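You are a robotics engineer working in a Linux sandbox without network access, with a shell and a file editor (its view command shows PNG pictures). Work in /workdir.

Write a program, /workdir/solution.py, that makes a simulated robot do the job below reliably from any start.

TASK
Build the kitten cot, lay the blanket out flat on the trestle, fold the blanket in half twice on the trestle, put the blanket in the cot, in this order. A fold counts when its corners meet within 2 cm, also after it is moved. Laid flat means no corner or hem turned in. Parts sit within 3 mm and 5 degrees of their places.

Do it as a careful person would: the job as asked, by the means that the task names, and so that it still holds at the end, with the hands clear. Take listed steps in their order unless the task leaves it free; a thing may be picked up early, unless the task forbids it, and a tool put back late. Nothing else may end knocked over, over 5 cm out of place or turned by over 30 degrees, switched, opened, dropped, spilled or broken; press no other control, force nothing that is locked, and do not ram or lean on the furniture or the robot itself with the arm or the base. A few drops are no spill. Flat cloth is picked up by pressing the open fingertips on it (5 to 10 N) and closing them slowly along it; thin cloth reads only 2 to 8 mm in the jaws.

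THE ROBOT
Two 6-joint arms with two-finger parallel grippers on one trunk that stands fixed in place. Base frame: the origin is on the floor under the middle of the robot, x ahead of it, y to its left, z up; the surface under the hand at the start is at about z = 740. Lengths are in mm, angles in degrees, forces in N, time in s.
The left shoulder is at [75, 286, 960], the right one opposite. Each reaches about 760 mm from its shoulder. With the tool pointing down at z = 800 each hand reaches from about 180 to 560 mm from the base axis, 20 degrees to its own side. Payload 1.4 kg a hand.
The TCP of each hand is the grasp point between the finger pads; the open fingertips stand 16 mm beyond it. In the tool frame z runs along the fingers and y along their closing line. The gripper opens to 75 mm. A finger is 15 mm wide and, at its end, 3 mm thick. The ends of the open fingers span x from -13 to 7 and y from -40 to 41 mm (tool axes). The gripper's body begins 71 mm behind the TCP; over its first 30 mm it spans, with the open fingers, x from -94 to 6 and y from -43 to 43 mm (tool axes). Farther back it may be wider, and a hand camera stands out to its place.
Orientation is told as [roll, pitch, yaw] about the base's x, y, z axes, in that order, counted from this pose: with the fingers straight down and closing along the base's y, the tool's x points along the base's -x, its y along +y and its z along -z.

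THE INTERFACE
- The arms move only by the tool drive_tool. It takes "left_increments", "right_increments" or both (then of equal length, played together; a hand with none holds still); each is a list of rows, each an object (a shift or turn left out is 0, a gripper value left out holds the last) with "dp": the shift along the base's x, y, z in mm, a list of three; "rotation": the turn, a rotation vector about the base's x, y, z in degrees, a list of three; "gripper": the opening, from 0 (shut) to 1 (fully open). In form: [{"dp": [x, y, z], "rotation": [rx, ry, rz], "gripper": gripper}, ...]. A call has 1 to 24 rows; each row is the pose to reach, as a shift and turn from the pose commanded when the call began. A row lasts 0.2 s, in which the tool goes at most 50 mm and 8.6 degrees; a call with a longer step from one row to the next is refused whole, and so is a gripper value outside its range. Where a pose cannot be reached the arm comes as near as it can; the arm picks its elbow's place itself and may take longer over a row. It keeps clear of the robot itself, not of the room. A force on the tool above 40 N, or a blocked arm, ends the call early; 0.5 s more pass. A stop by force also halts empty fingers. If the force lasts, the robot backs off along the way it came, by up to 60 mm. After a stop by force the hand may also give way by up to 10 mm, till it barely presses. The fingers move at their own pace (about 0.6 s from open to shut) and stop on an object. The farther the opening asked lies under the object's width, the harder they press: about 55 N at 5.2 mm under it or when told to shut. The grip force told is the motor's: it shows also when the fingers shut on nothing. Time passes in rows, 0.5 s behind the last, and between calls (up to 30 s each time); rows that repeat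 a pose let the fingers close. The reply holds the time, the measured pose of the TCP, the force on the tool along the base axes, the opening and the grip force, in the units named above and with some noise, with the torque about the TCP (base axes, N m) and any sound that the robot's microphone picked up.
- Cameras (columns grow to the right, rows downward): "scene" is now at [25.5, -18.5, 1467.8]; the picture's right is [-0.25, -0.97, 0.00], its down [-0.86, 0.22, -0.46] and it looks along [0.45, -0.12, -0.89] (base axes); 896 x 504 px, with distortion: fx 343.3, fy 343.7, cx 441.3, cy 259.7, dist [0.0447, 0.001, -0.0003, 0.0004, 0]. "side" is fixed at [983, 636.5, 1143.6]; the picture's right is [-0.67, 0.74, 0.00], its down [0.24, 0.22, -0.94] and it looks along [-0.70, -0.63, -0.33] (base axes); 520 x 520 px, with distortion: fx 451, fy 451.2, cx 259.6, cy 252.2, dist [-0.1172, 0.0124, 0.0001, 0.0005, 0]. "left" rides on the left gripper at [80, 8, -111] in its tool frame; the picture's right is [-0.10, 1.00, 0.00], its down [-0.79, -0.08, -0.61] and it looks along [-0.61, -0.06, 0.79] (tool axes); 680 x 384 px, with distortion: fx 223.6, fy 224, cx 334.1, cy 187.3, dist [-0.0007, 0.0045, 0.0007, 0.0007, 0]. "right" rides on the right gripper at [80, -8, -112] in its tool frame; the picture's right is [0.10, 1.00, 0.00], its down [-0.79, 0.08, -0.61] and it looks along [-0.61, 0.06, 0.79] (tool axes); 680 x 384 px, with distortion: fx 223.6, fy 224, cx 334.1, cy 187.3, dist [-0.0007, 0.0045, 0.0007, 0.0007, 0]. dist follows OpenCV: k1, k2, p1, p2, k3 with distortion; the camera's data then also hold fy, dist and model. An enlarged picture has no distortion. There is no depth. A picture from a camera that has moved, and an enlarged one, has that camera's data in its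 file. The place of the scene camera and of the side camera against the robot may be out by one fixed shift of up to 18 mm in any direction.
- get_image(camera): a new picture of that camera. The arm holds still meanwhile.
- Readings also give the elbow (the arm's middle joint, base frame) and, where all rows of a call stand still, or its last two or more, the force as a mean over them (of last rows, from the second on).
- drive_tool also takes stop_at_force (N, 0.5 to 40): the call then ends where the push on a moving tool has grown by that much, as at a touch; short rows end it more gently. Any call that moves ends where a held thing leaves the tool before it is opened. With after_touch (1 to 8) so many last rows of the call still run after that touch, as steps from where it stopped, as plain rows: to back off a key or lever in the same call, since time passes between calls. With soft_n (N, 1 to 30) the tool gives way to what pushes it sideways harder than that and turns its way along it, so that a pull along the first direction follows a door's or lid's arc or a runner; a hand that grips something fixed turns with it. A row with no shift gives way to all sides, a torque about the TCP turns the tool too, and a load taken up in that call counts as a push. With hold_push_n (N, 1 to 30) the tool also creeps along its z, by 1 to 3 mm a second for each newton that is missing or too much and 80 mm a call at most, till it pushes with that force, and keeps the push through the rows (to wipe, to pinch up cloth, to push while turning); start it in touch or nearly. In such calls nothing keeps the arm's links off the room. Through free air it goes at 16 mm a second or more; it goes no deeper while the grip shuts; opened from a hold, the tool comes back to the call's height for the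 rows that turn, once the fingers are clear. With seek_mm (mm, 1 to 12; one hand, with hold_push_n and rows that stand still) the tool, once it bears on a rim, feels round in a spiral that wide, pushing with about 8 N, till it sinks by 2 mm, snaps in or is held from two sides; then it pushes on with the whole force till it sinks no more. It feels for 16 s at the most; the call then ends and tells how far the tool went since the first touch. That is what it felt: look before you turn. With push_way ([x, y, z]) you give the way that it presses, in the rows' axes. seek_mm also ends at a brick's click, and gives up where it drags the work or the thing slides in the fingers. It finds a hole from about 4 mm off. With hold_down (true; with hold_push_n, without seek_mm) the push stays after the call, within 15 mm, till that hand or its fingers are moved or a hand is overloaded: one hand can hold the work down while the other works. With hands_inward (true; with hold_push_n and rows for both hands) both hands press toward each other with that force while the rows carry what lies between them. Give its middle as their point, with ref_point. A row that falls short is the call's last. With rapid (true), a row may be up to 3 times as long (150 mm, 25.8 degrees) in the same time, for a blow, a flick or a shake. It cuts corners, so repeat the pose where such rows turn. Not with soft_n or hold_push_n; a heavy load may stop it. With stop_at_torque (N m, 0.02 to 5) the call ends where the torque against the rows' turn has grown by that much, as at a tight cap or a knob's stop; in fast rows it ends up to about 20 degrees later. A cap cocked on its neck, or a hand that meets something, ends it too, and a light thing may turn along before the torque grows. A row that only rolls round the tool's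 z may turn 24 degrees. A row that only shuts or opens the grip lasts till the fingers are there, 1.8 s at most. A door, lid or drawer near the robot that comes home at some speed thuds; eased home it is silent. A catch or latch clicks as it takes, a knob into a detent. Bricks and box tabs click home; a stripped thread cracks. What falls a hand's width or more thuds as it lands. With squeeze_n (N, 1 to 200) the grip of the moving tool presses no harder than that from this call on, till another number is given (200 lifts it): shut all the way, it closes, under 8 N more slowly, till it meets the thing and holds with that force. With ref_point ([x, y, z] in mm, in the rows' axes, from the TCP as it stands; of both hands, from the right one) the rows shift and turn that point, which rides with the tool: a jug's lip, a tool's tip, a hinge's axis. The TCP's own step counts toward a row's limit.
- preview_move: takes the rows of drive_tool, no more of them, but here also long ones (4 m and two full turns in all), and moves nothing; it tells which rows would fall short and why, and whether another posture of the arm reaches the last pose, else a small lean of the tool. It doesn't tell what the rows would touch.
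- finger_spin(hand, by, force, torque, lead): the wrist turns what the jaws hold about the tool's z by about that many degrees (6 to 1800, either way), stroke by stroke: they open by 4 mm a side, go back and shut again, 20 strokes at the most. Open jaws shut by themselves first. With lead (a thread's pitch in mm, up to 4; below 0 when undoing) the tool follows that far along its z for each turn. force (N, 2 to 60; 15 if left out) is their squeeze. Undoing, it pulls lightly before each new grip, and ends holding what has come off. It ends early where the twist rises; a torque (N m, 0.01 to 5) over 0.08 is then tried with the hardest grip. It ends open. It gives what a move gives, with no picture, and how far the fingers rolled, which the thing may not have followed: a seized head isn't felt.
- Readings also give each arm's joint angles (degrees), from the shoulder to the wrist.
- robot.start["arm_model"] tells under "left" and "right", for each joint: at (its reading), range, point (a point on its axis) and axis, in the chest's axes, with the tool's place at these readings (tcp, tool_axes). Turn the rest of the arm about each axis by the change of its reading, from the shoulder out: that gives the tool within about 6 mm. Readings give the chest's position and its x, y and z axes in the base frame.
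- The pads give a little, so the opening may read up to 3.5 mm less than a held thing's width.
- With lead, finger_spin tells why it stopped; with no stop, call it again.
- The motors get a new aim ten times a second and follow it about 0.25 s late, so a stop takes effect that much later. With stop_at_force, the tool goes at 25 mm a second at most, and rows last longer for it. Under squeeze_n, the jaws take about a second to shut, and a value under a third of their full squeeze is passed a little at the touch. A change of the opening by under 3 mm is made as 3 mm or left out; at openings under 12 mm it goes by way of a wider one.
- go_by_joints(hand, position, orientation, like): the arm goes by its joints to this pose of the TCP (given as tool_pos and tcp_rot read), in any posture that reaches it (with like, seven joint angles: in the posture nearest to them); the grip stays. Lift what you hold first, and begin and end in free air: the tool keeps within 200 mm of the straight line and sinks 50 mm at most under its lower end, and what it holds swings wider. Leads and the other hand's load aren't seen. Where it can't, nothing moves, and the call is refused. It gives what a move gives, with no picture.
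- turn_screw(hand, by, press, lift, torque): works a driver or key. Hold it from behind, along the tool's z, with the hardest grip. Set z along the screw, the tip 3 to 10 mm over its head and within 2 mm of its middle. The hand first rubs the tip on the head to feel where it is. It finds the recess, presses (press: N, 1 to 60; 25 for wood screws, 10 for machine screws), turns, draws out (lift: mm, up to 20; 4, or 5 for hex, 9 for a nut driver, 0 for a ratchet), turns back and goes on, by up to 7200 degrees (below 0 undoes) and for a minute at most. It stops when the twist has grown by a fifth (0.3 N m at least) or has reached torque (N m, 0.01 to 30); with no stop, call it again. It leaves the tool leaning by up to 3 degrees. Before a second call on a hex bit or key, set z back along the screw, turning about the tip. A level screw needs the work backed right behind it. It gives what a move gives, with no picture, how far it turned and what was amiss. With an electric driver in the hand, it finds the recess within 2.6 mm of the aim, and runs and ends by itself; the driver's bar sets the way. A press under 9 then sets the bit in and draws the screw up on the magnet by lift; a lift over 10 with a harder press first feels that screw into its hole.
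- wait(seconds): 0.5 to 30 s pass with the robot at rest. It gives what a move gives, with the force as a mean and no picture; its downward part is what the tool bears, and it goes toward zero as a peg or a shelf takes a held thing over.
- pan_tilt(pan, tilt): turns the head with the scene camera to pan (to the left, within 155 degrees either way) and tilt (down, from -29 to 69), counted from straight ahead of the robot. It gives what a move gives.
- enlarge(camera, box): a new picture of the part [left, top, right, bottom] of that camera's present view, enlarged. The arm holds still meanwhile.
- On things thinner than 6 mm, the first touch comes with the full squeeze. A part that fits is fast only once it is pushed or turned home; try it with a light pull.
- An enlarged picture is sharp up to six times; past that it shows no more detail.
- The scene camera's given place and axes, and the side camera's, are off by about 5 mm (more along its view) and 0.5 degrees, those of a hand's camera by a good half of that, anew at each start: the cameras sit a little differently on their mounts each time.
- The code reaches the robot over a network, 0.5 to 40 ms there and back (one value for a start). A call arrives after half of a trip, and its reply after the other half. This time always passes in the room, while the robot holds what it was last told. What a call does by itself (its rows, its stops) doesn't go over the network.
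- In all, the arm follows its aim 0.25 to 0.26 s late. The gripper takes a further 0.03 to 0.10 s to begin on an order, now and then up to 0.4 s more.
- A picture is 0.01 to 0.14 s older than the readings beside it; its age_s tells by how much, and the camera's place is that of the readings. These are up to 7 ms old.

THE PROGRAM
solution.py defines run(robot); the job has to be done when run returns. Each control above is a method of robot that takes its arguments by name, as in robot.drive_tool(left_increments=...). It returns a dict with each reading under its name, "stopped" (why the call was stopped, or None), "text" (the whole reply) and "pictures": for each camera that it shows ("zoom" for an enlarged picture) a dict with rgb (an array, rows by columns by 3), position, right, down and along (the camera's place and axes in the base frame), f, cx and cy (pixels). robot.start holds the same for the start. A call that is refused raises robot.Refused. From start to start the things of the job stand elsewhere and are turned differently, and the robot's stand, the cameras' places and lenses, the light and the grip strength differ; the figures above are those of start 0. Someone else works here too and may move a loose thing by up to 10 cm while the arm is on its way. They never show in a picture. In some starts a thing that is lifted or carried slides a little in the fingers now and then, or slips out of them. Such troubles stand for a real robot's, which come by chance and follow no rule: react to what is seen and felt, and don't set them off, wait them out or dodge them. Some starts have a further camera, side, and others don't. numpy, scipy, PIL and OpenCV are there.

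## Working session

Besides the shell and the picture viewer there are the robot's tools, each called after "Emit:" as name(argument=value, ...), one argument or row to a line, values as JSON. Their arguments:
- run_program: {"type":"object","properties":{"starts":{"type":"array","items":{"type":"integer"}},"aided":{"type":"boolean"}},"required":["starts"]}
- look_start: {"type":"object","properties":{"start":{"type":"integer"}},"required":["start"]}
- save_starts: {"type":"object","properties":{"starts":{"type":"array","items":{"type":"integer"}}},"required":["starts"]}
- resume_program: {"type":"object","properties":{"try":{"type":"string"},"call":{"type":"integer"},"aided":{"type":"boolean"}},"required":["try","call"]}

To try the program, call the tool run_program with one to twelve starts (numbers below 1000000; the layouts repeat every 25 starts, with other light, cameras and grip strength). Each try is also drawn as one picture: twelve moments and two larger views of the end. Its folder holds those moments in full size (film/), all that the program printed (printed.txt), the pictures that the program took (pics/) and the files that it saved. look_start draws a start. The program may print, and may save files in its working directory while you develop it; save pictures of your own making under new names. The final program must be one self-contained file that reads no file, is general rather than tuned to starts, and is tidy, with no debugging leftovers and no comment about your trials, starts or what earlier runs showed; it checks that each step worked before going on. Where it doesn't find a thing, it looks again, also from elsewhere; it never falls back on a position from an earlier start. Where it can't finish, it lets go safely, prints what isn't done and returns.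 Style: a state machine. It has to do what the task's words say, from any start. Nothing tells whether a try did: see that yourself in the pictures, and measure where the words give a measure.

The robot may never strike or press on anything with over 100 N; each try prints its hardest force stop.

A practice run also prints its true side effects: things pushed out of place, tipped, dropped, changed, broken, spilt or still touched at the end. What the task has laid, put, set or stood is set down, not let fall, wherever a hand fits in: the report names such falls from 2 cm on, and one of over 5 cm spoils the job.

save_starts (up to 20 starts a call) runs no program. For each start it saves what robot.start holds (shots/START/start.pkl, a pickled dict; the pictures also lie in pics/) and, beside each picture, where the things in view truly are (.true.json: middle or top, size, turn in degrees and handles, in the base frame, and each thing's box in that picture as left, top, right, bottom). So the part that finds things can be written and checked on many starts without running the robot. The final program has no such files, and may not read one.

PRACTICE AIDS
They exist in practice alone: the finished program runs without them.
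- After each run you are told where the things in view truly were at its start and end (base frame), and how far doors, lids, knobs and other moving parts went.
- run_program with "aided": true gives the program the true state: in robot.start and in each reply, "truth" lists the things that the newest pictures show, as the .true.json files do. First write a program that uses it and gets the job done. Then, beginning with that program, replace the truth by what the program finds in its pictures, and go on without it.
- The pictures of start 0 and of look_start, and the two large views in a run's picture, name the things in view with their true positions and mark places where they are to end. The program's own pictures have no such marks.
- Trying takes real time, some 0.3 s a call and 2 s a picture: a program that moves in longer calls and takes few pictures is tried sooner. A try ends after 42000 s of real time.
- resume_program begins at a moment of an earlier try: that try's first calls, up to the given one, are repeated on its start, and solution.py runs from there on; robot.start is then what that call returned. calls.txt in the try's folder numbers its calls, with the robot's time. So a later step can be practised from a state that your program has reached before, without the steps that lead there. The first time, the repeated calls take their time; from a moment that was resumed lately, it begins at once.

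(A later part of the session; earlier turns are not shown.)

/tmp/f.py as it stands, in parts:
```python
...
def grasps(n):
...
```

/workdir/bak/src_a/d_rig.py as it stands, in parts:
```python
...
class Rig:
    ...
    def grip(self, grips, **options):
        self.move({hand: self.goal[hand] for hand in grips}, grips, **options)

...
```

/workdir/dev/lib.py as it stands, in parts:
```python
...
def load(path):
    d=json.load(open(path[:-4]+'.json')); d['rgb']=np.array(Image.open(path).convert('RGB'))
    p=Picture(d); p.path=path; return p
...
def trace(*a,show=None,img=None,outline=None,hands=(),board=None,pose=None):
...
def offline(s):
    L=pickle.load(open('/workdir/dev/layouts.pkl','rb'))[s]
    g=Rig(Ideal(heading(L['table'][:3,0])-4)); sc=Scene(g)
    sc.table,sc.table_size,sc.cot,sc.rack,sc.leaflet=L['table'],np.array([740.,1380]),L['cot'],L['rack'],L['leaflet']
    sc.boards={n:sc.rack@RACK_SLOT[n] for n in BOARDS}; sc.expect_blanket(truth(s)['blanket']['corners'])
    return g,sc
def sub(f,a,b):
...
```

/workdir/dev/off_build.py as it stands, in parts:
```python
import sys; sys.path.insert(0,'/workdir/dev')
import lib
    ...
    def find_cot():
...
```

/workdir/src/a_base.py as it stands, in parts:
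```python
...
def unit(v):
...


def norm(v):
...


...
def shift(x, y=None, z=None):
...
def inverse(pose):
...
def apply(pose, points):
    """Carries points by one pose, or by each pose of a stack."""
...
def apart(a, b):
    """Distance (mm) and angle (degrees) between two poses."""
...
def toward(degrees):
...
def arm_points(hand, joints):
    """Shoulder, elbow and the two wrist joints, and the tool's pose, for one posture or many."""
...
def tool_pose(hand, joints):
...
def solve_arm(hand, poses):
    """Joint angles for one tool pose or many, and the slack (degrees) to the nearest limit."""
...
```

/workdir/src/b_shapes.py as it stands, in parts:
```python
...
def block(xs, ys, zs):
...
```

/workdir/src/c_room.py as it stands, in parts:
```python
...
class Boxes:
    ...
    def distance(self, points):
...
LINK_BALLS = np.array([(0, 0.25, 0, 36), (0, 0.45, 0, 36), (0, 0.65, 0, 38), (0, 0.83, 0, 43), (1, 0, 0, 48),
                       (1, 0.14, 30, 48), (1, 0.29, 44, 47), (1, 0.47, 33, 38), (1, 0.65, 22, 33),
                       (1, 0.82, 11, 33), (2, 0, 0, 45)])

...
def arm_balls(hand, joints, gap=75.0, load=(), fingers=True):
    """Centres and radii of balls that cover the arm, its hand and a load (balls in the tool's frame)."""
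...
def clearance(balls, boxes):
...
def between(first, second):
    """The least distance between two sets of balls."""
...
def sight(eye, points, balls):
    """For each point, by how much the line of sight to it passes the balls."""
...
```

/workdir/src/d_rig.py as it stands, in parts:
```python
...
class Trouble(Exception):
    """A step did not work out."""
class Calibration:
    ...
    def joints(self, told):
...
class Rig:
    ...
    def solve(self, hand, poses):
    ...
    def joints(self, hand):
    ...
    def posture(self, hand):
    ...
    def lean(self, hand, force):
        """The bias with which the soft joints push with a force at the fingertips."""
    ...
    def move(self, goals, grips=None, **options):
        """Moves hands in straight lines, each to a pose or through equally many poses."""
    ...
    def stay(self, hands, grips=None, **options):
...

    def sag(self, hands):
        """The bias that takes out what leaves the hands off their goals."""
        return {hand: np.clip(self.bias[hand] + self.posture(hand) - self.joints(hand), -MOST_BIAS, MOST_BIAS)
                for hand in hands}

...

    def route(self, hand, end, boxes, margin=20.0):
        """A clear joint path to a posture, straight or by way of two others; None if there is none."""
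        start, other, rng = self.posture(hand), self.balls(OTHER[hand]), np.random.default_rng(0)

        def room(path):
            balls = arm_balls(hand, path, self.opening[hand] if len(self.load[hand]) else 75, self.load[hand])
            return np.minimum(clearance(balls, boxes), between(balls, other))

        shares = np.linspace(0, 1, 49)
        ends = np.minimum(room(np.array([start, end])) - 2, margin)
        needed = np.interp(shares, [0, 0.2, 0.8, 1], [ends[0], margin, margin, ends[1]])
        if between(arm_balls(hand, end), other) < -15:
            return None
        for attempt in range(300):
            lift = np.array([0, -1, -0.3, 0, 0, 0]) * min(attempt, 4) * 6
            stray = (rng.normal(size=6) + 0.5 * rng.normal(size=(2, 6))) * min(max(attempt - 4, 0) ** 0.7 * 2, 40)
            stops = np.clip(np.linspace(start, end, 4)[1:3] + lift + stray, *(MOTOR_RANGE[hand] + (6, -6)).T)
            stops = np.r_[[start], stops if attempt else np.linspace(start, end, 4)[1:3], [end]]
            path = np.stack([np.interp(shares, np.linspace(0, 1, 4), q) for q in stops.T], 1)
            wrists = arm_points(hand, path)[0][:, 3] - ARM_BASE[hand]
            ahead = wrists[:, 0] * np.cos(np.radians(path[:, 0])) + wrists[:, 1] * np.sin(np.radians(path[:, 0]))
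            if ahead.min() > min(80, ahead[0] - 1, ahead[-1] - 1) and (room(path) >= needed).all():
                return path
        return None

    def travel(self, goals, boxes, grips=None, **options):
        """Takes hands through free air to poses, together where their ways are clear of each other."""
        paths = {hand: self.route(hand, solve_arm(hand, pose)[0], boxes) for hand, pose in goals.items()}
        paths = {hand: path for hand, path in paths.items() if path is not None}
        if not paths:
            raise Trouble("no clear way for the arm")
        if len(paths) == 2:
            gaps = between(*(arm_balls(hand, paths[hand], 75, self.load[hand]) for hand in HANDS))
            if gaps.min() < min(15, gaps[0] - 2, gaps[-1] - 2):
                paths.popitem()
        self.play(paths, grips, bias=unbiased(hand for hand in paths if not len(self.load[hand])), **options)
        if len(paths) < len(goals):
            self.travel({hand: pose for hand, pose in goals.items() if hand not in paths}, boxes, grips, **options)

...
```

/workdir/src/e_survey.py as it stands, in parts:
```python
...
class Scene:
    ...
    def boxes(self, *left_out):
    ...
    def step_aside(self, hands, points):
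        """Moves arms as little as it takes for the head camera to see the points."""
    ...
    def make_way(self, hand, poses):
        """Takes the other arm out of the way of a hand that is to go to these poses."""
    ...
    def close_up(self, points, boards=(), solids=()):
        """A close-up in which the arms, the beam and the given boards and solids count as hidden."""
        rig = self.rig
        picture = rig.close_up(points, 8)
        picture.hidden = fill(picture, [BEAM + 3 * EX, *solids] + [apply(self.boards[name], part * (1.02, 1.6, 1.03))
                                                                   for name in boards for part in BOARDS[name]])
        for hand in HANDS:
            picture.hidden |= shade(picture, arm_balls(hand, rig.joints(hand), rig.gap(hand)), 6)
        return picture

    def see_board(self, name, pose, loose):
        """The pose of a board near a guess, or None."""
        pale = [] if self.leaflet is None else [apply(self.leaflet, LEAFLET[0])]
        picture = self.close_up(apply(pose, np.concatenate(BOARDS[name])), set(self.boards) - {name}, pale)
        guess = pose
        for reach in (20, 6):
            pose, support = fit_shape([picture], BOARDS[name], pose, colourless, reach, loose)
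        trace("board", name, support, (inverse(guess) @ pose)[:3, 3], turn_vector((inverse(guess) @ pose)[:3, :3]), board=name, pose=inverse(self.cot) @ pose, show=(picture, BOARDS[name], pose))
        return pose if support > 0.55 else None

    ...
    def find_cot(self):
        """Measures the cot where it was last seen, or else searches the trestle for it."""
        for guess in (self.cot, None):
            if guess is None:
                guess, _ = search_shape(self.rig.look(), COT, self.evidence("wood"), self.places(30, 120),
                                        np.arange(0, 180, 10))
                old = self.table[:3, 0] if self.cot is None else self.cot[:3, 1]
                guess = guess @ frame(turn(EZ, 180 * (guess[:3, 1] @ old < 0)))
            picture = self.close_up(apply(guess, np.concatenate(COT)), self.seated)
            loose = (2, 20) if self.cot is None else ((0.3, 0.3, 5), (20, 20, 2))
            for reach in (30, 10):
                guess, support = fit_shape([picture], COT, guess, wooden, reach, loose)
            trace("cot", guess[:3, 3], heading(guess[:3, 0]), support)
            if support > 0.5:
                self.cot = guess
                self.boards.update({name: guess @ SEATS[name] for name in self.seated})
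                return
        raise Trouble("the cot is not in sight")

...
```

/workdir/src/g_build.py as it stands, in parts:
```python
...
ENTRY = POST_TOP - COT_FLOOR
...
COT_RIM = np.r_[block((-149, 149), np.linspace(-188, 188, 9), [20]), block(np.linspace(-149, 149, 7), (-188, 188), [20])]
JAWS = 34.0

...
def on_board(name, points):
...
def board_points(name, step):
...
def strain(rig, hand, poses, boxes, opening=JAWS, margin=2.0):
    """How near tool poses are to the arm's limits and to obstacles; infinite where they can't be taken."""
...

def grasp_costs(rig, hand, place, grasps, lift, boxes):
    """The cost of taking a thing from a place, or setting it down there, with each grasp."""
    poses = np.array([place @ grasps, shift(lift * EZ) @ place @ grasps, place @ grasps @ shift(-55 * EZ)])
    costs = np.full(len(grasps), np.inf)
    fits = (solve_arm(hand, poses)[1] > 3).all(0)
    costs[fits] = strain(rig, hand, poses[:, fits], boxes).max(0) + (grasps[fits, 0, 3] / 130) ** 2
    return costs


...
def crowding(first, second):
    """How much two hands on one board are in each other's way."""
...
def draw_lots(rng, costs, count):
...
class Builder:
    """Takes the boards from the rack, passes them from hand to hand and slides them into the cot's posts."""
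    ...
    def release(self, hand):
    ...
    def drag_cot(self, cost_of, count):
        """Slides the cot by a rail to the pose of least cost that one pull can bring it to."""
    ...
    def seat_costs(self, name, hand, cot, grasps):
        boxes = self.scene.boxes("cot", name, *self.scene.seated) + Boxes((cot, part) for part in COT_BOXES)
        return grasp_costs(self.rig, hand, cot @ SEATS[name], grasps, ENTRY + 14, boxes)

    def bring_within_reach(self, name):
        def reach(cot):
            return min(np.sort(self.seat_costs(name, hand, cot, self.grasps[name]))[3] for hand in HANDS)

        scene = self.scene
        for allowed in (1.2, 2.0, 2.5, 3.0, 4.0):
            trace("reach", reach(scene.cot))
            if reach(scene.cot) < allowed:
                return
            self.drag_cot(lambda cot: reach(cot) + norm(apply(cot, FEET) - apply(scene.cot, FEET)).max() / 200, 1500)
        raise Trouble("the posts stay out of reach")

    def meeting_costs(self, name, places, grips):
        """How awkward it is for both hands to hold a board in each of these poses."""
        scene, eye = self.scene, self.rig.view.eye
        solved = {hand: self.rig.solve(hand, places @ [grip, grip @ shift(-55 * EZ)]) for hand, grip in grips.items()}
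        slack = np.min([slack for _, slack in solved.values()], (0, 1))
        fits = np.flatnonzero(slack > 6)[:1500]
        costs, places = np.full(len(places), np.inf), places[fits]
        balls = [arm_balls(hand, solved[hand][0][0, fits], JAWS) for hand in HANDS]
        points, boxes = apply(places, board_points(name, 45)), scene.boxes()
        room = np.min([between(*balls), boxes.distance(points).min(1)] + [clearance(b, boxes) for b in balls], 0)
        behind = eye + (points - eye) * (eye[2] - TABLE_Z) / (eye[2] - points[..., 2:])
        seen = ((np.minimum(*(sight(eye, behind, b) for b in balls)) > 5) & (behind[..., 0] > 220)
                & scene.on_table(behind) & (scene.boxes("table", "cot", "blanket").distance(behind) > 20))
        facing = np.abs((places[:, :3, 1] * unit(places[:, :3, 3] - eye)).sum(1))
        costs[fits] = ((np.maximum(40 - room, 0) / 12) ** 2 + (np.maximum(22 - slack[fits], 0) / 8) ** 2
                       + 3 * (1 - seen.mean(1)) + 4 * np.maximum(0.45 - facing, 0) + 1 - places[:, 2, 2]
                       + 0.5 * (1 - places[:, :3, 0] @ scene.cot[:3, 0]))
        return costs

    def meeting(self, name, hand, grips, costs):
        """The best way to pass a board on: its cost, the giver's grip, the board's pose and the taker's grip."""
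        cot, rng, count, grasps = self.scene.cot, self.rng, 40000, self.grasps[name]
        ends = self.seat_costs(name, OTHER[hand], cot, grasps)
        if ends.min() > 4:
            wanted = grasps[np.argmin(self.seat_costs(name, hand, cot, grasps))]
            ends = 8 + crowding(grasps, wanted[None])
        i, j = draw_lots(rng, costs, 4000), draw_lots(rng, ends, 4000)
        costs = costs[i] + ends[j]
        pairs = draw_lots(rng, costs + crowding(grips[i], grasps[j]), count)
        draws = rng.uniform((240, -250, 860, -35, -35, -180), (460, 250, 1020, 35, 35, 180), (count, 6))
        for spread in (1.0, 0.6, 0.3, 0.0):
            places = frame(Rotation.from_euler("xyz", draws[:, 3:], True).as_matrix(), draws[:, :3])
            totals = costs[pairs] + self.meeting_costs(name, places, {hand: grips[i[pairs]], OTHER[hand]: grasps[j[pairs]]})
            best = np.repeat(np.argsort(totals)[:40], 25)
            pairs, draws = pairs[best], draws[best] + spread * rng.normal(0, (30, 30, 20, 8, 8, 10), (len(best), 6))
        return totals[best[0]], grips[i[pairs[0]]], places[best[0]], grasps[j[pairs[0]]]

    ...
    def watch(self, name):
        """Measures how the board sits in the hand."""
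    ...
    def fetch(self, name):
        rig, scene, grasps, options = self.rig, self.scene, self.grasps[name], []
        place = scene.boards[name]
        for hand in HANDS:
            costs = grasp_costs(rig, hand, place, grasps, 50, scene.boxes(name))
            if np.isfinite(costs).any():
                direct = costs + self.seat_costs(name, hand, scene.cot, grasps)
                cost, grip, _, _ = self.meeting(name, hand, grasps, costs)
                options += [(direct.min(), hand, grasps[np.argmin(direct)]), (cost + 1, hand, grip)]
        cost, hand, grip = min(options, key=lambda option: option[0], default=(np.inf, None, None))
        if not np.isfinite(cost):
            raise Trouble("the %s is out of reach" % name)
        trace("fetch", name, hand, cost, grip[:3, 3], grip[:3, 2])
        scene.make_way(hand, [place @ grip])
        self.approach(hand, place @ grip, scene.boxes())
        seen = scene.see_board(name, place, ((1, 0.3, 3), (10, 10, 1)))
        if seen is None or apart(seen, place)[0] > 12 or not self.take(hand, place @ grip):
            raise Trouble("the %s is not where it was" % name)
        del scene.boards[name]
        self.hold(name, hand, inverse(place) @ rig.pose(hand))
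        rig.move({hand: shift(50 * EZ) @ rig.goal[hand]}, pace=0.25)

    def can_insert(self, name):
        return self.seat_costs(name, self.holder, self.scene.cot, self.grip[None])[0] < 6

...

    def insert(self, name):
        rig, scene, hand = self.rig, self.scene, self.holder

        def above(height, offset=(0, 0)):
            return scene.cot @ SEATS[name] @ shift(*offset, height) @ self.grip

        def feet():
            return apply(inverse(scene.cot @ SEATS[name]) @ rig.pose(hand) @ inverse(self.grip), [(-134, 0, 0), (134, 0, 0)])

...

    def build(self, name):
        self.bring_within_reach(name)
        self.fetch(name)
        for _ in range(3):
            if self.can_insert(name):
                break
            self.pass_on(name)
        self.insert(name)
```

View /tmp/m.png

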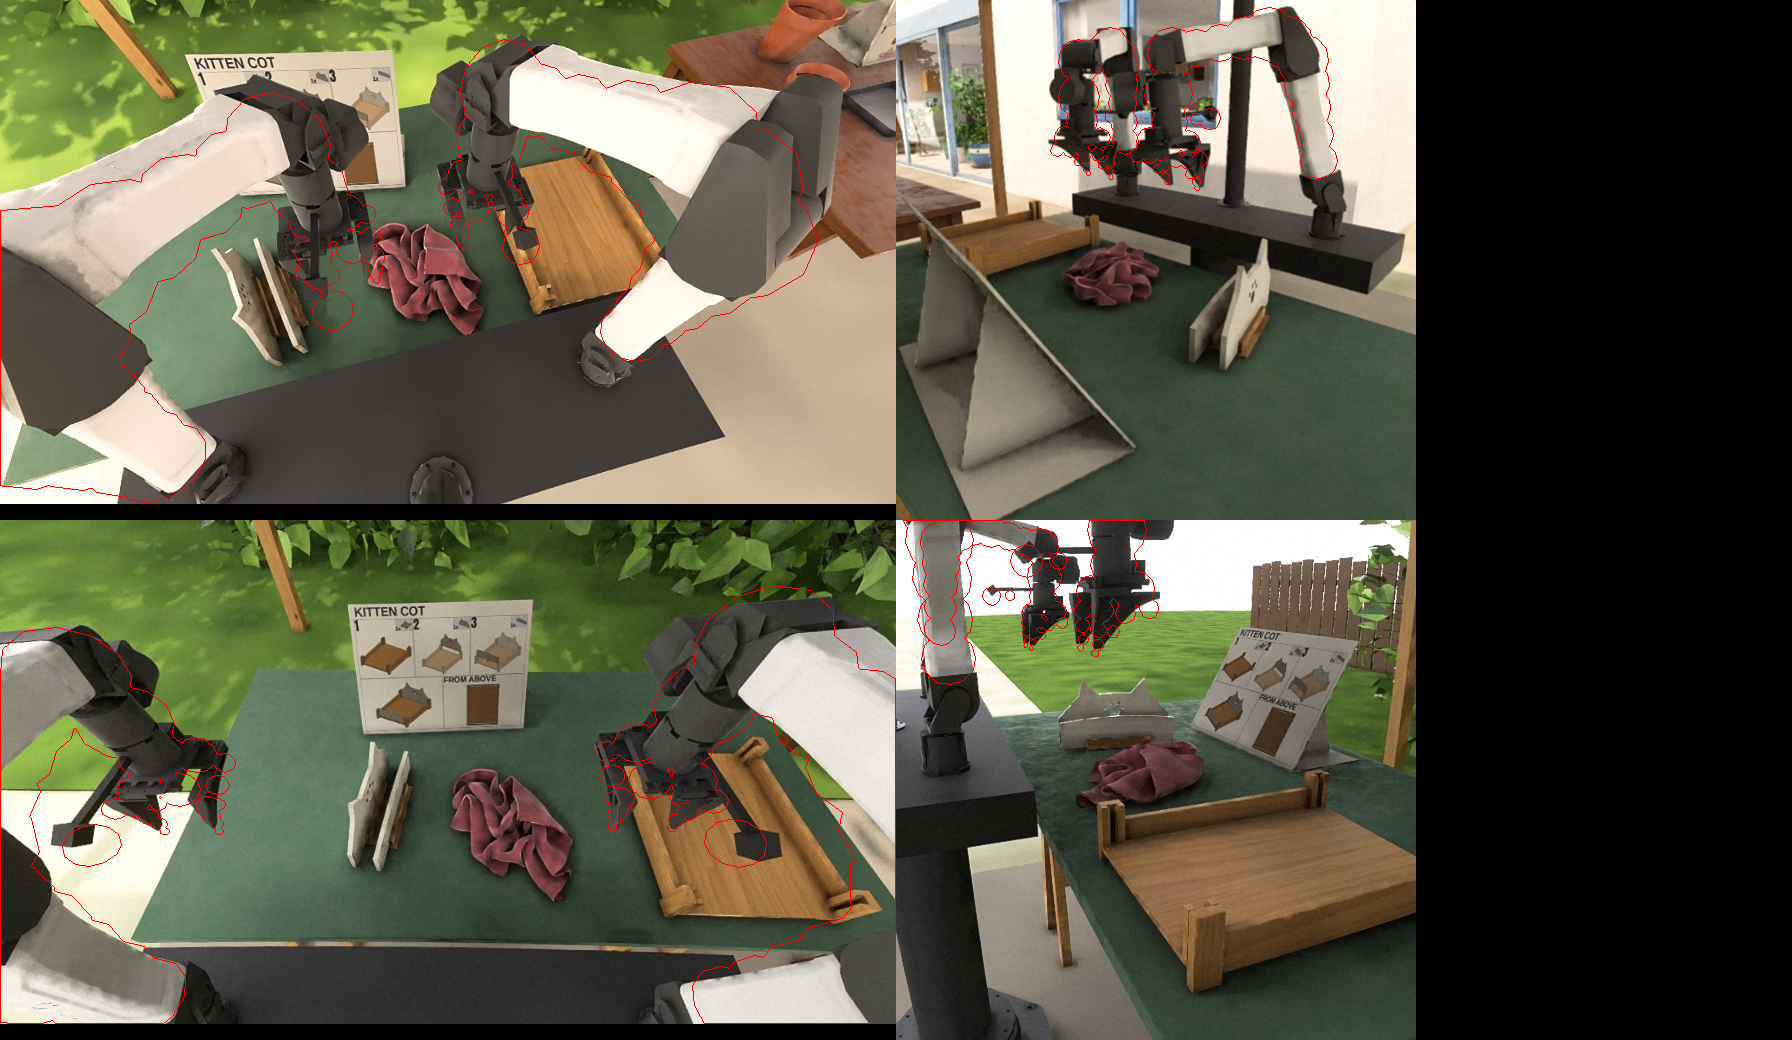

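```bash
cd /workdir && cat > /tmp/e.py <<'E'
import sys; sys.path.insert(0,'/workdir/dev')
from lib import *
sub('c','(1, 0.29, 44, 47), (1, 0.47, 33, 38)','(1, 0.28, 48, 52), (1, 0.47, 35, 40)')
sub('c','(2, 0, 0, 45)])','(2, 0, 0, 45), (2, 0.85, 45, 34)])')
sub('e','rig.gap(hand)), 6)','rig.gap(hand)), 9)')
sub('e','''        pale = [] if self.leaflet is None else [apply(self.leaflet, LEAFLET[0])]
        picture = self.close_up(apply(pose, np.concatenate(BOARDS[name])), set(self.boards) - {name}, pale)
''','''        solids = [apply(self.rack, RACK)] + ([] if self.leaflet is None else [apply(self.leaflet, LEAFLET[0])])
        if pose[2, 3] < TABLE_Z + POST_TOP - 20:
            solids += [apply(self.cot, part) for part in COT_BOXES[1:]]
        picture = self.close_up(apply(pose, np.concatenate(BOARDS[name])), set(self.boards) - {name}, solids)
''')
sub('g','''    costs[fits] = strain(rig, hand, poses[:, fits], boxes).max(0) + (grasps[fits, 0, 3] / 130) ** 2
    return costs
''','''    spare = on_board(name, grasps[fits, None, :3, 3] + np.outer([12, 20, 28, 36], EZ))
    costs[fits] = (strain(rig, hand, poses[:, fits], boxes).max(0) + (grasps[fits, 0, 3] / 130) ** 2
                   + 0.15 * (~spare).sum(1) ** 2)
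    return costs
''')
sub('g','def grasp_costs(rig, hand, place,','def grasp_costs(rig, hand, name, place,')
sub('g','taking a thing from a place','taking a board from a place')
sub('g','''        return grasp_costs(self.rig, hand, cot @ SEATS[name], grasps, ENTRY + 14, boxes)
''','''        costs = grasp_costs(self.rig, hand, name, cot @ SEATS[name], grasps, ENTRY + 14, boxes)
        fits, entry = np.isfinite(costs), cot @ SEATS[name] @ shift(ENTRY * EZ)
        balls = arm_balls(hand, solve_arm(hand, entry @ grasps[fits])[0], 9)
        costs[fits] += (sight(self.rig.view.eye, apply(entry, FOOT_MARKS), balls) < 8).mean(1) ** 2
        return costs
''')
sub('g','JAWS = 34.0','FOOT_MARKS = block((-134, -80, 80, 134), [0], (0, 40))\nJAWS = 34.0')
sub('g','grasp_costs(rig, hand, place, grasps, 50, scene.boxes(name))','grasp_costs(rig, hand, name, place, grasps, lift, scene.boxes(name))')
sub('g','''        place = scene.boards[name]
''','''        place = scene.boards[name]
        lift = 50 if place[2, 3] < TABLE_Z + 18 else TABLE_Z + POST_TOP + 20 - place[2, 3]
''')
sub('g','''        rig.move({hand: shift(50 * EZ) @ rig.goal[hand]}, pace=0.25)
''','''        rig.move({hand: shift(lift * EZ) @ rig.goal[hand]}, pace=0.25, bias={hand: rig.lean(hand, 2 * EZ)})
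        self.watch(name)
''')
sub('g','for allowed in (1.2, 2.0, 2.5, 3.0, 4.0)','for allowed in (1.8, 2.6, 3.0, 3.5, 4.5)')
sub('g','if ends.min() > 4:','if ends.min() > 4.5:')
sub('g','self.grip[None])[0] < 6','self.grip[None])[0] < 7')
s=open('/workdir/src/g_build.py').read()
a=s.index('    def insert('); b=s.index('    def build(')
s=s[:a]+'''    def above(self, name, height, offset=(0, 0)):
        return self.scene.cot @ SEATS[name] @ shift(*offset, height) @ self.grip

    def feet(self, name):
        """How far the two ends of the held board's foot are from their places, in the cot's axes."""
        ends = np.array([-BOARD_HALF * EX, BOARD_HALF * EX])
        return apply(inverse(self.scene.cot @ SEATS[name]) @ self.rig.pose(self.holder) @ inverse(self.grip), ends) - ends

    def enter(self, name, offset):
        """Lines the board up over the slots and lowers it, feeling round for them if it bears on the posts."""
        rig, hand = self.rig, self.holder
        for height in (ENTRY + 14, ENTRY + 8):
            self.watch(name)
            rig.move({hand: self.above(name, height, offset)}, bias=rig.sag([hand]))
        for _ in range(4):
            trace("feet", self.feet(name).ravel())
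            if (np.abs(self.feet(name) - (*offset, ENTRY + 8)) < (1, 1.6, 3)).all():
                break
            rig.stay([hand], bias=rig.sag([hand], 0.7))
        rig.move({hand: self.above(name, ENTRY - 18, offset)}, pace=0.12)
        trace("entered", self.feet(name).ravel(), board=name)
        if self.feet(name)[:, 2].max() > ENTRY - 11:
            spiral = [offset + min(4 + angle / 80, 12) * toward(angle)[:2] for angle in range(0, 990, 45)]
            rig.move({hand: [self.above(name, ENTRY - 18, point) for point in spiral + [offset]]}, rows=24)
            trace("searched", self.feet(name).ravel(), board=name)
        if self.feet(name)[:, 2].max() < ENTRY - 11:
            rig.move({hand: self.above(name, -8)}, pace=0.2)
            trace("down", self.feet(name).ravel(), board=name)
        return self.feet(name)[:, 2].max() < 5

    def insert(self, name):
        rig, scene, hand = self.rig, self.scene, self.holder
        scene.make_way(hand, [self.above(name, 0)])
        rig.travel({hand: self.above(name, ENTRY + 20)}, scene.boxes())
        away = unit((scene.cot[:3, 3] - rig.view.eye) @ scene.cot[:3, :2])
        for offset in (0, -4, 4, 0):
            scene.find_cot()
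            if self.enter(name, offset * away):
                break
            rig.move({hand: self.above(name, ENTRY + 16)}, pace=0.3)
        else:
            raise Trouble("the %s does not go into the posts" % name)
        self.release(hand)
        self.holder, scene.boards[name] = None, scene.cot @ SEATS[name]

    def check_seat(self, name):
        scene = self.scene
        scene.step_aside(HANDS, apply(scene.boards[name], board_points(name, 45)))
        scene.find_cot()
        seat = scene.cot @ SEATS[name]
        pose = scene.see_board(name, seat, ((0.5, 5, 0.3), (2, 0.7, 10)))
        if pose is None:
            raise Trouble("the %s is not in its posts" % name)
        scene.boards[name] = pose
        trace("seat", *apart(pose, seat), board=name)
        if np.less(apart(pose, seat), (6, 1.8)).all():
            scene.seated.append(name)
        return name in scene.seated

'''+s[b:]+'''        self.check_seat(name)
'''
open('/workdir/src/g_build.py','w').write(s)
sub('d','''    def sag(self, hands):''','''    def sag(self, hands, share=1.0):''')
sub('d','''self.bias[hand] + self.posture(hand) - self.joints(hand), -MOST_BIAS, MOST_BIAS)
                for hand in hands}''','''self.bias[hand] + share * (self.posture(hand) - self.joints(hand)),
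                              -MOST_BIAS, MOST_BIAS) for hand in hands}''')
sub('e','np.concatenate(COT)), self.seated)','np.concatenate(COT)), self.boards)')
E
python3 /tmp/e.py; python3 dev/off_build.py $(seq 0 12) > /tmp/o1 & python3 dev/off_build.py $(seq 13 24) > /tmp/o2; wait; cat /tmp/o1 /tmp/o2 | sed 's/fetch //g;s/board//g'
```

```text
0 89 9.1 drag right 1.01  | head left 3.65  | meeting 2.01  | foot left 15.48  | meeting 12.14 
1 79 8.7 drag right 1.11  | head right 1.52  | foot left 3.67  | meeting 1.56 
2 73 7.2 drag right 1.42  | head left 3.38  | meeting 1.97  | foot right 3.72 
3 103 4.7 head left 9.91  | meeting 8.41  | meeting 1.80  | foot left 4.16  | meeting 2.42 
4 22 7.1 drag right 1.11  | head left 5.49  | meeting 3.61  | TROUBLE no clear way for the arm [('build', 321), ('pass_on', 247), ('approach', 87), ('travel', 184)]
5 96 8.6 drag right 1.26  | head left 9.66  | meeting 8.35  | meeting 1.37  | foot left 3.73 
6 121 11.1 drag right 0.66  | head left 9.83  | meeting 8.71  | meeting 1.66  | foot left 4.70  | meeting 2.75 
7 103 10.5 drag right 0.87  | head left 3.36  | meeting 1.98  | foot left 5.46  | meeting 3.61 
8 67 8.2 drag right 0.66  | head left 2.57  | foot left 2.71 
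9 105 9.6 drag right 0.87  | head left 3.22  | meeting 2.03  | foot left 5.19  | meeting 3.12 
10 88 8.9 drag right 1.01  | head left 5.27  | meeting 2.76  | foot left 3.87  | meeting 1.69 
11 87 7.7 drag right 1.42  | head right 1.70  | foot left 4.54  | meeting 1.67 
12 64 6.6 drag right 1.42  | head right 3.43  | foot right 2.08 
13 90 6.8 drag right 1.67  | head left 3.41  | meeting 2.04  | foot left 5.85  | meeting 3.67 
14 88 7.2 drag right 1.11  | head left 4.06  | meeting 2.48  | foot left 6.47  | meeting 3.67 
15 97 7.6 drag right 1.42  | head left 5.62  | meeting 3.27  | foot left 4.67  | meeting 2.29 
16 92 6.8 drag right 1.13  | head left 9.69  | meeting 8.33  | meeting 0.76  | foot left 4.47 
17 22 6.5 drag right 1.67  | head left 4.30  | meeting 2.94  | TROUBLE no clear way for the arm [('build', 321), ('pass_on', 247), ('approach', 87), ('travel', 184)]
18 21 6.1 drag right 1.11  | head left 6.24  | meeting 4.57  | TROUBLE no clear way for the arm [('build', 321), ('pass_on', 247), ('approach', 87), ('travel', 184)]
19 96 4.3 head left 4.28  | meeting 2.85  | foot left 5.52  | meeting 3.36 
20 61 7.1 drag right 1.42  | head right 4.00  | foot right 5.57 
21 58 10.1 drag right 0.87  | head right 0.68  | foot right 1.65 
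22 22 6.3 drag right 1.67  | head left 4.34  | meeting 2.81  | TROUBLE no clear way for the arm [('build', 321), ('pass_on', 247), ('approach', 87), ('travel', 184)]
23 56 4.0 head right 3.78  | foot right 4.85 
24 88 4.0 head left 4.13  | meeting 2.48  | foot left 10.94  | meeting 7.97 
```

```bash
cd /workdir && cat > /tmp/t.py <<'E'
import sys; sys.path.insert(0,'/workdir/dev')
import lib
from lib import *
route=Rig.route
def r2(self,hand,end,boxes,margin=20.):
    p=route(self,hand,end,boxes,margin)
    if p is None:
        path=np.linspace(self.posture(hand),end,13); balls=arm_balls(hand,path,75)
        print('FAIL',self.posture(hand),end,'other',self.posture(OTHER[hand]),'\n',clearance(balls,boxes),'\n',between(balls,self.balls(OTHER[hand])), (arm_points(hand,path)[0][:,3]-ARM_BASE[hand])[[0,-1]])
    return p
Rig.route=r2
m=Builder.meeting
def m2(self,name,hand,grips,costs):
    r=m(self,name,hand,grips,costs)
    if name=='footboard' and len(grips)>1:
        e=self.seat_costs(name,OTHER[hand],self.scene.cot,self.grasps[name]); print(np.sort(e)[[0,3,10,20,40]],[self.grasps[name][k,[0,2,0,2],[3,3,2,2]] for k in np.argsort(e)[:4]],'\n',r[0],r[1][:3,3],r[1][:3,2],r[3][:3,3],r[3][:3,2],crowding(r[1][None],r[3][None]),r[2][:3,3])
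    return r
Builder.meeting=m2
exec(open('/workdir/dev/off_build.py').read())
E
python3 /tmp/t.py 4 17 18 0 24 | grep -v drag
```

```text
FAIL [-58.1  44.2  73.2  58.1   9.   63.7] [ 86.3  33.8  85.5 -11.8 -58.7  20.1] other [ 25.9 -10.4 102.2  49.2 -25.   25.7] 
 [26.3 40.5 55.7 63.3 46.5 41.1 65.3 65.9 66.5 67.1 67.7 68.3 24.3] 
 [549.6 537.8 525.  511.7 498.5 476.8 409.2 315.  220.1 132.3  49.7 -14.9  28.2] [[ 240.2 -386.4   55.6]
 [  30.8  479.4  129.3]]
FAIL [-40.5  51.2  64.3  70.5  -8.   52.9] [ 87.3  25.6  83.2  49.  -59.5  -6.1] other [ 10.4  -8.7 127.4  29.8 -39.6  47. ] 
 [37.3 45.7 59.  60.8 62.5 64.2 65.7 67.2 68.6 70.  71.3 66.3 31.9] 
 [376.3 363.5 350.9 339.  323.6 305.2 233.1 165.4 107.9  40.8   0.6  -9.4  31.3] [[ 353.8 -301.9   40.3]
 [  19.3  412.7  147.7]]
FAIL [-58.1  44.2  73.2  58.1   9.   63.7] [ 78.4  44.5  95.1 -40.8 -67.4  24.6] other [  3.1   1.6 107.   49.5 -28.4  19.6] 
 [26.3 35.3 36.4 43.8 34.6 -1.1 61.2 61.1 55.6 61.1 58.7 61.1 16.9] 
 [551.  539.3 526.8 514.  501.3 452.8 361.7 267.7 177.7  98.2  21.9 -17.   31.5] [[ 240.2 -386.4   55.6]
 [  96.7  472.9   29. ]]
[0.2 0.3 0.4 0.5 0.9] [array([ 0. , 31. ,  0.2, -1. ]), array([ 0., 31.,  0., -1.]), array([15., 31.,  0., -1.]), array([15. , 31. ,  0.2, -1. ])] 
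 14.476430985113339 [120.   0.  40.] [ 0.  0. -1.] [-45.  -0.  31.] [ 0.2  0.  -1. ] [9.6] [398.9 -53.  834. ]
[0.2 0.3 0.4 0.5 0.8] [array([ 0., 31.,  0., -1.]), array([ 0. , 31. ,  0.2, -1. ]), array([15. , 31. ,  0.2, -1. ]), array([15., 31.,  0., -1.])] 
 9.940573802646982 [105.   0.  31.] [ 0.  0. -1.] [-105.   -0.   40.] [ 0.  0. -1.] [3.5] [413.6 171.1 866.4]
24 88 5.0 fetch headboard left 4.13  | meeting 2.48  | fetch footboard left 10.94  | meeting 7.97 
```

```bash
cd /workdir && cat > /tmp/t.py <<'E'
import sys; sys.path.insert(0,'/workdir/dev')
from lib import *
for s in (0,24,13):
    g,sc=offline(s); b=Builder(g,sc); n='footboard'; G=b.grasps[n]; sc.seated=['headboard']; sc.boards['headboard']=sc.cot@SEATS['headboard']
    c=grasp_costs(g,'left',n,sc.boards[n],G,50,sc.boxes(n)); e=b.seat_costs(n,'right',sc.cot,G)
    for nm,v in (('pick',c),('seat',e)):
        print(s,nm)
        tilt=np.degrees(np.arctan2(G[:,0,2],-G[:,2,2])).round()
        for t in range(-72,73,24): print('%4d'%t,' '.join('%4.1f'%v[(tilt==t)&(np.abs(G[:,0,3]-x)<1)].min(initial=np.inf) for x in range(-120,121,30)))
    I,J=[a.ravel() for a in np.meshgrid(np.flatnonzero(c<4),np.flatnonzero(e<4))]; k=np.random.default_rng(0).choice(len(I),20000); I,J=I[k],J[k]
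    t=c[I]+e[J]+crowding(G[I],G[J]); print(np.sort(t)[[0,10,100]],[(G[I[k],[0,0],[3,2]],G[J[k],[0,0],[3,2]]) for k in np.argsort(t)[:4]])
E
python3 /tmp/t.py
```

```text
0 pick
 -72  inf  inf  inf  inf  inf  inf  inf  inf  inf
 -48  inf  inf  inf  inf  inf  inf  inf  inf  inf
 -24  inf  inf  inf  inf  inf  inf  inf  inf  inf
   0  inf  1.4  1.6  1.2  0.6  1.2  1.6  1.2  0.9
  24  inf  inf  inf  2.4  0.6  1.0  inf  inf  inf
  48  inf  inf  inf  inf  inf  inf  inf  inf  inf
  72  inf  inf  inf  inf  inf  inf  inf  inf  inf
0 seat
 -72  inf  inf  inf  inf  inf  inf  inf  inf  inf
 -48  inf  inf  inf  inf  inf  inf  inf  inf  inf
 -24  inf  inf  inf  inf  inf  inf  3.3  inf  inf
   0  inf  inf  inf  inf  0.6  0.3  0.5  2.5  inf
  24  inf  inf  inf  inf  inf  inf  inf  inf  inf
  48  inf  inf  inf  inf  inf  inf  inf  inf  inf
  72  inf  inf  inf  inf  inf  inf  inf  inf  inf
[ 4.8  7.6 17.6] [(array([-60. ,   0.2]), array([75. , -0.4])), (array([-60. ,   0.2]), array([75. , -0.4])), (array([-60. ,   0.2]), array([75. , -0.4])), (array([-60. ,   0.2]), array([75. , -0.4]))]
24 pick
 -72  inf  inf  inf  inf  inf  inf  inf  inf  inf
 -48  inf  inf  inf  inf  inf  inf  inf  inf  inf
 -24  inf  inf  inf  inf  inf  inf  inf  inf  inf
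   0  inf  inf  1.6  1.2  0.6  1.2  1.6  1.2  2.1
  24  inf  inf  inf  inf  0.6  1.0  inf  inf  inf
  48  inf  inf  inf  inf  inf  inf  inf  inf  inf
  72  inf  inf  inf  inf  inf  inf  inf  inf  inf
24 seat
 -72  inf  inf  inf  inf  inf  inf  inf  inf  inf
 -48  inf  inf  inf  inf  inf  inf  inf  inf  inf
 -24  inf  inf  inf  inf  inf  inf  inf  inf  inf
   0  inf  1.2  0.5  0.3  0.2  0.3  0.5  2.5  inf
  24  inf  inf  1.7  0.6  0.5  0.5  inf  inf  inf
  48  inf  inf  inf  inf  inf  inf  inf  inf  inf
  72  inf  inf  inf  inf  inf  inf  inf  inf  inf
[ 4.5  6.  10.2] [(array([120.,   0.]), array([-75. ,   0.2])), (array([120.,   0.]), array([-75. ,   0.2])), (array([120.,   0.]), array([-105.,    0.])), (array([120.,   0.]), array([-105.,    0.]))]
13 pick
 -72  inf  inf  inf  inf  inf  inf  inf  inf  inf
 -48  inf  inf  inf  inf  inf  inf  inf  inf  inf
 -24  inf  inf  inf  inf  inf  inf  inf  inf  inf
   0  1.1  1.3  1.6  1.2  0.6  1.2  1.6  1.2  2.0
  24  inf  inf  1.6  1.0  0.6  1.0  inf  inf  inf
  48  inf  inf  inf  inf  inf  inf  inf  inf  inf
  72  inf  inf  inf  inf  inf  inf  inf  inf  inf
13 seat
 -72  inf  inf  inf  inf  inf  inf  inf  inf  inf
 -48  inf  inf  inf  inf  inf  inf  inf  inf  inf
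 -24  inf  inf  inf  inf  inf  inf  3.3  inf  inf
   0  inf  0.8  0.3  0.1  0.1  0.2  0.5  2.5  inf
  24  inf  2.0  0.2  0.5  0.4  0.6  inf  inf  inf
  48  inf  inf  inf  inf  inf  inf  inf  inf  inf
  72  inf  inf  inf  inf  inf  inf  inf  inf  inf
[3.1 4.  5.8] [(array([105.,   0.]), array([-90. ,   0.4])), (array([120.,   0.]), array([-105. ,    0.2])), (array([105.,   0.]), array([-90. ,   0.4])), (array([120.,   0.]), array([-75. ,   0.4]))]
```

```bash
cd /workdir && cat > /tmp/e.py <<'E'
import sys; sys.path.insert(0,'/workdir/dev')
from lib import *
sub('g','''            return min(np.sort(self.seat_costs(name, hand, cot, self.grasps[name]))[3] for hand in HANDS)
''','''            cramped = max(62 - BODY.distance(apply(cot @ SEATS[name], FOOT_MARKS + 90 * EZ)).min(), 0) / 8
            return cramped + min(np.sort(self.seat_costs(name, hand, cot, self.grasps[name]))[3] for hand in HANDS)
''')
sub('g','''        i, j = draw_lots(rng, costs, 4000), draw_lots(rng, ends, 4000)
        costs = costs[i] + ends[j]
        pairs = draw_lots(rng, costs + crowding(grips[i], grasps[j]), count)
''','''        i, j = np.unique([draw_lots(rng, costs / 5, 20000), draw_lots(rng, ends / 5, 20000)], axis=1)
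        costs = costs[i] + ends[j]
        pairs = draw_lots(rng, costs + crowding(grips[i], grasps[j]), count)
''')
sub('g','''        room = np.min([between(*balls), boxes''','''        backed = [arm_balls(hand, solved[hand][0][1, fits], JAWS) for hand in reversed(HANDS)]
        room = np.min([between(*balls), *map(between, balls, backed), boxes''')
sub('g','''.min(1)] + [clearance(b, boxes) for b in balls], 0)''','''.min(1)]
                      + [clearance(b, boxes) for b in balls + backed], 0)''')
s=open('/workdir/src/d_rig.py').read()
a=s.index('    def route('); b=s.index('    def travel(')
s=s[:a]+'''    def detours(self, hand, start, end):
        """Pairs of postures to pass on the way: the straight way first, then ever wider ones."""
        rng, thirds, ends = np.random.default_rng(0), np.linspace(start, end, 4)[1:3], tool_pose(hand, np.array([start, end]))
        yield thirds
        for attempt in range(1, 300):
            lift = np.array([0, -1, -0.3, 0, 0, 0]) * min(attempt, 4) * 6
            stray = (rng.normal(size=6) + 0.5 * rng.normal(size=(2, 6))) * min(max(attempt - 4, 0) ** 0.7 * 2, 40)
            stops = np.clip(thirds + lift + stray, *(MOTOR_RANGE[hand] + (6, -6)).T)
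            yield stops
            aside = shift(rng.normal((0, 0, 40), min(30 + 2 * attempt, 110), (2, 3)))
            joints, slack = self.solve(hand, aside @ ends @ shift(-50 * EZ))
            yield np.where(slack[:, None] > 5, joints, stops)

    def route(self, hand, end, boxes, opening, margin):
        """A clear joint path to a posture; None if there is none."""
        start, other = self.posture(hand), self.balls(OTHER[hand])

        def room(path):
            balls = arm_balls(hand, path, opening, self.load[hand])
            return np.minimum(clearance(balls, boxes), between(balls, other))

        shares = np.linspace(0, 1, 49)
        ends = np.minimum(room(np.array([start, end])) - 2, margin)
        needed = np.interp(shares, [0, 0.25, 0.75, 1], [ends[0], margin, margin, ends[1]])
        if between(arm_balls(hand, end, opening), other) < -15:
            return None
        for stops in self.detours(hand, start, end):
            path = np.stack([np.interp(shares, np.linspace(0, 1, 4), q) for q in np.r_[[start], stops, [end]].T], 1)
            wrists = arm_points(hand, path)[0][:, 3] - ARM_BASE[hand]
            ahead = wrists[:, 0] * np.cos(np.radians(path[:, 0])) + wrists[:, 1] * np.sin(np.radians(path[:, 0]))
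            if ahead.min() > min(80, ahead[0] - 1, ahead[-1] - 1) and (room(path) >= needed).all():
                return path
        return None if margin < 15 else self.route(hand, end, boxes, opening, margin / 2)

'''+s[b:]
s=s.replace('''        paths = {hand: self.route(hand, solve_arm(hand, pose)[0], boxes) for hand, pose in goals.items()}
''','''        openings = {**self.opening, **(grips or {})}
        paths = {hand: self.route(hand, solve_arm(hand, pose)[0], boxes, openings[hand], 26) for hand, pose in goals.items()}
''')
open('/workdir/src/d_rig.py','w').write(s)
E
python3 /tmp/e.py; python3 dev/off_build.py $(seq 0 12) > /tmp/o1 & python3 dev/off_build.py $(seq 13 24) > /tmp/o2; wait; cat /tmp/o1 /tmp/o2 | sed 's/fetch //g;s/board//g;s/meeting/m/g;s/  | / /g'
```

```text
0 112 47.7 drag right 1.01 head left 3.94 m 2.27 drag right 0.54 foot left 5.48 m 3.18 
1 90 16.0 drag right 1.11 head right 1.52 foot left 3.53 m 1.62 
2 80 11.4 drag right 1.42 head left 3.47 m 2.09 foot right 3.72 
3 111 9.3 head left 9.87 m 8.39 m 1.78 foot left 4.61 m 2.78 
4 92 13.4 drag right 1.11 head left 5.91 m 2.99 foot left 4.43 m 2.48 
5 104 14.5 drag right 1.26 head left 9.76 m 8.34 m 1.33 foot left 3.73 
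6 125 15.8 drag right 0.66 head left 9.90 m 8.69 m 1.30 foot left 4.79 m 2.75 
7 111 15.1 drag right 0.87 head left 3.49 m 1.99 foot left 5.38 m 3.63 
8 80 12.8 drag right 0.66 head left 2.57 foot left 2.71 
9 108 14.7 drag right 0.87 head left 3.33 m 1.98 foot left 5.18 m 3.29 
10 106 43.7 drag right 1.01 head left 4.94 m 3.05 drag right 0.54 foot left 3.68 m 1.73 
11 93 14.2 drag right 1.42 head right 1.70 foot left 4.29 m 2.27 
12 78 10.2 drag right 1.42 head right 3.43 foot right 2.08 
13 104 13.0 drag right 1.67 head left 4.01 m 2.46 foot left 5.92 m 3.68 
14 102 15.3 drag right 1.11 head left 4.26 m 2.67 foot left 5.74 m 3.58 
15 105 12.0 drag right 1.42 head left 5.52 m 3.37 foot left 4.28 m 2.43 
16 103 12.0 drag right 1.13 head left 9.71 m 8.38 m 1.35 foot left 4.47 
17 95 13.6 drag right 1.67 head left 4.52 m 3.12 foot left 3.94 m 2.00 
18 99 12.9 drag right 1.11 head left 6.15 m 4.11 foot left 3.77 m 1.80 
19 103 8.0 head left 4.47 m 3.01 foot left 5.53 m 3.55 
20 80 12.4 drag right 1.42 head left 3.85 m 2.80 foot right 5.57 
21 66 18.1 drag right 0.87 head right 0.68 foot right 1.65 
22 90 11.8 drag right 1.67 head left 4.51 m 3.19 foot left 4.57 m 2.36 
23 71 38.0 head right 3.78 drag right 0.43 foot right 4.18 
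24 101 39.4 head left 4.75 m 2.68 drag right 0.50 foot left 5.76 m 3.74 
```

```bash
cd /workdir && cat > /tmp/e.py <<'E'
import sys; sys.path.insert(0,'/workdir/dev')
from lib import *
sub('g','''            self.drag_cot(lambda cot: reach(cot) + norm(apply(cot, FEET) - apply(scene.cot, FEET)).max() / 200, 1500)
''','''            self.drag_cot(lambda cot: reach(cot) + norm(apply(cot, FEET) - apply(scene.cot, FEET)).max() / 200,
                          300 if np.isfinite(reach(scene.cot)) else 1500)
''')
E
python3 /tmp/e.py
```

```text
(no output)
```

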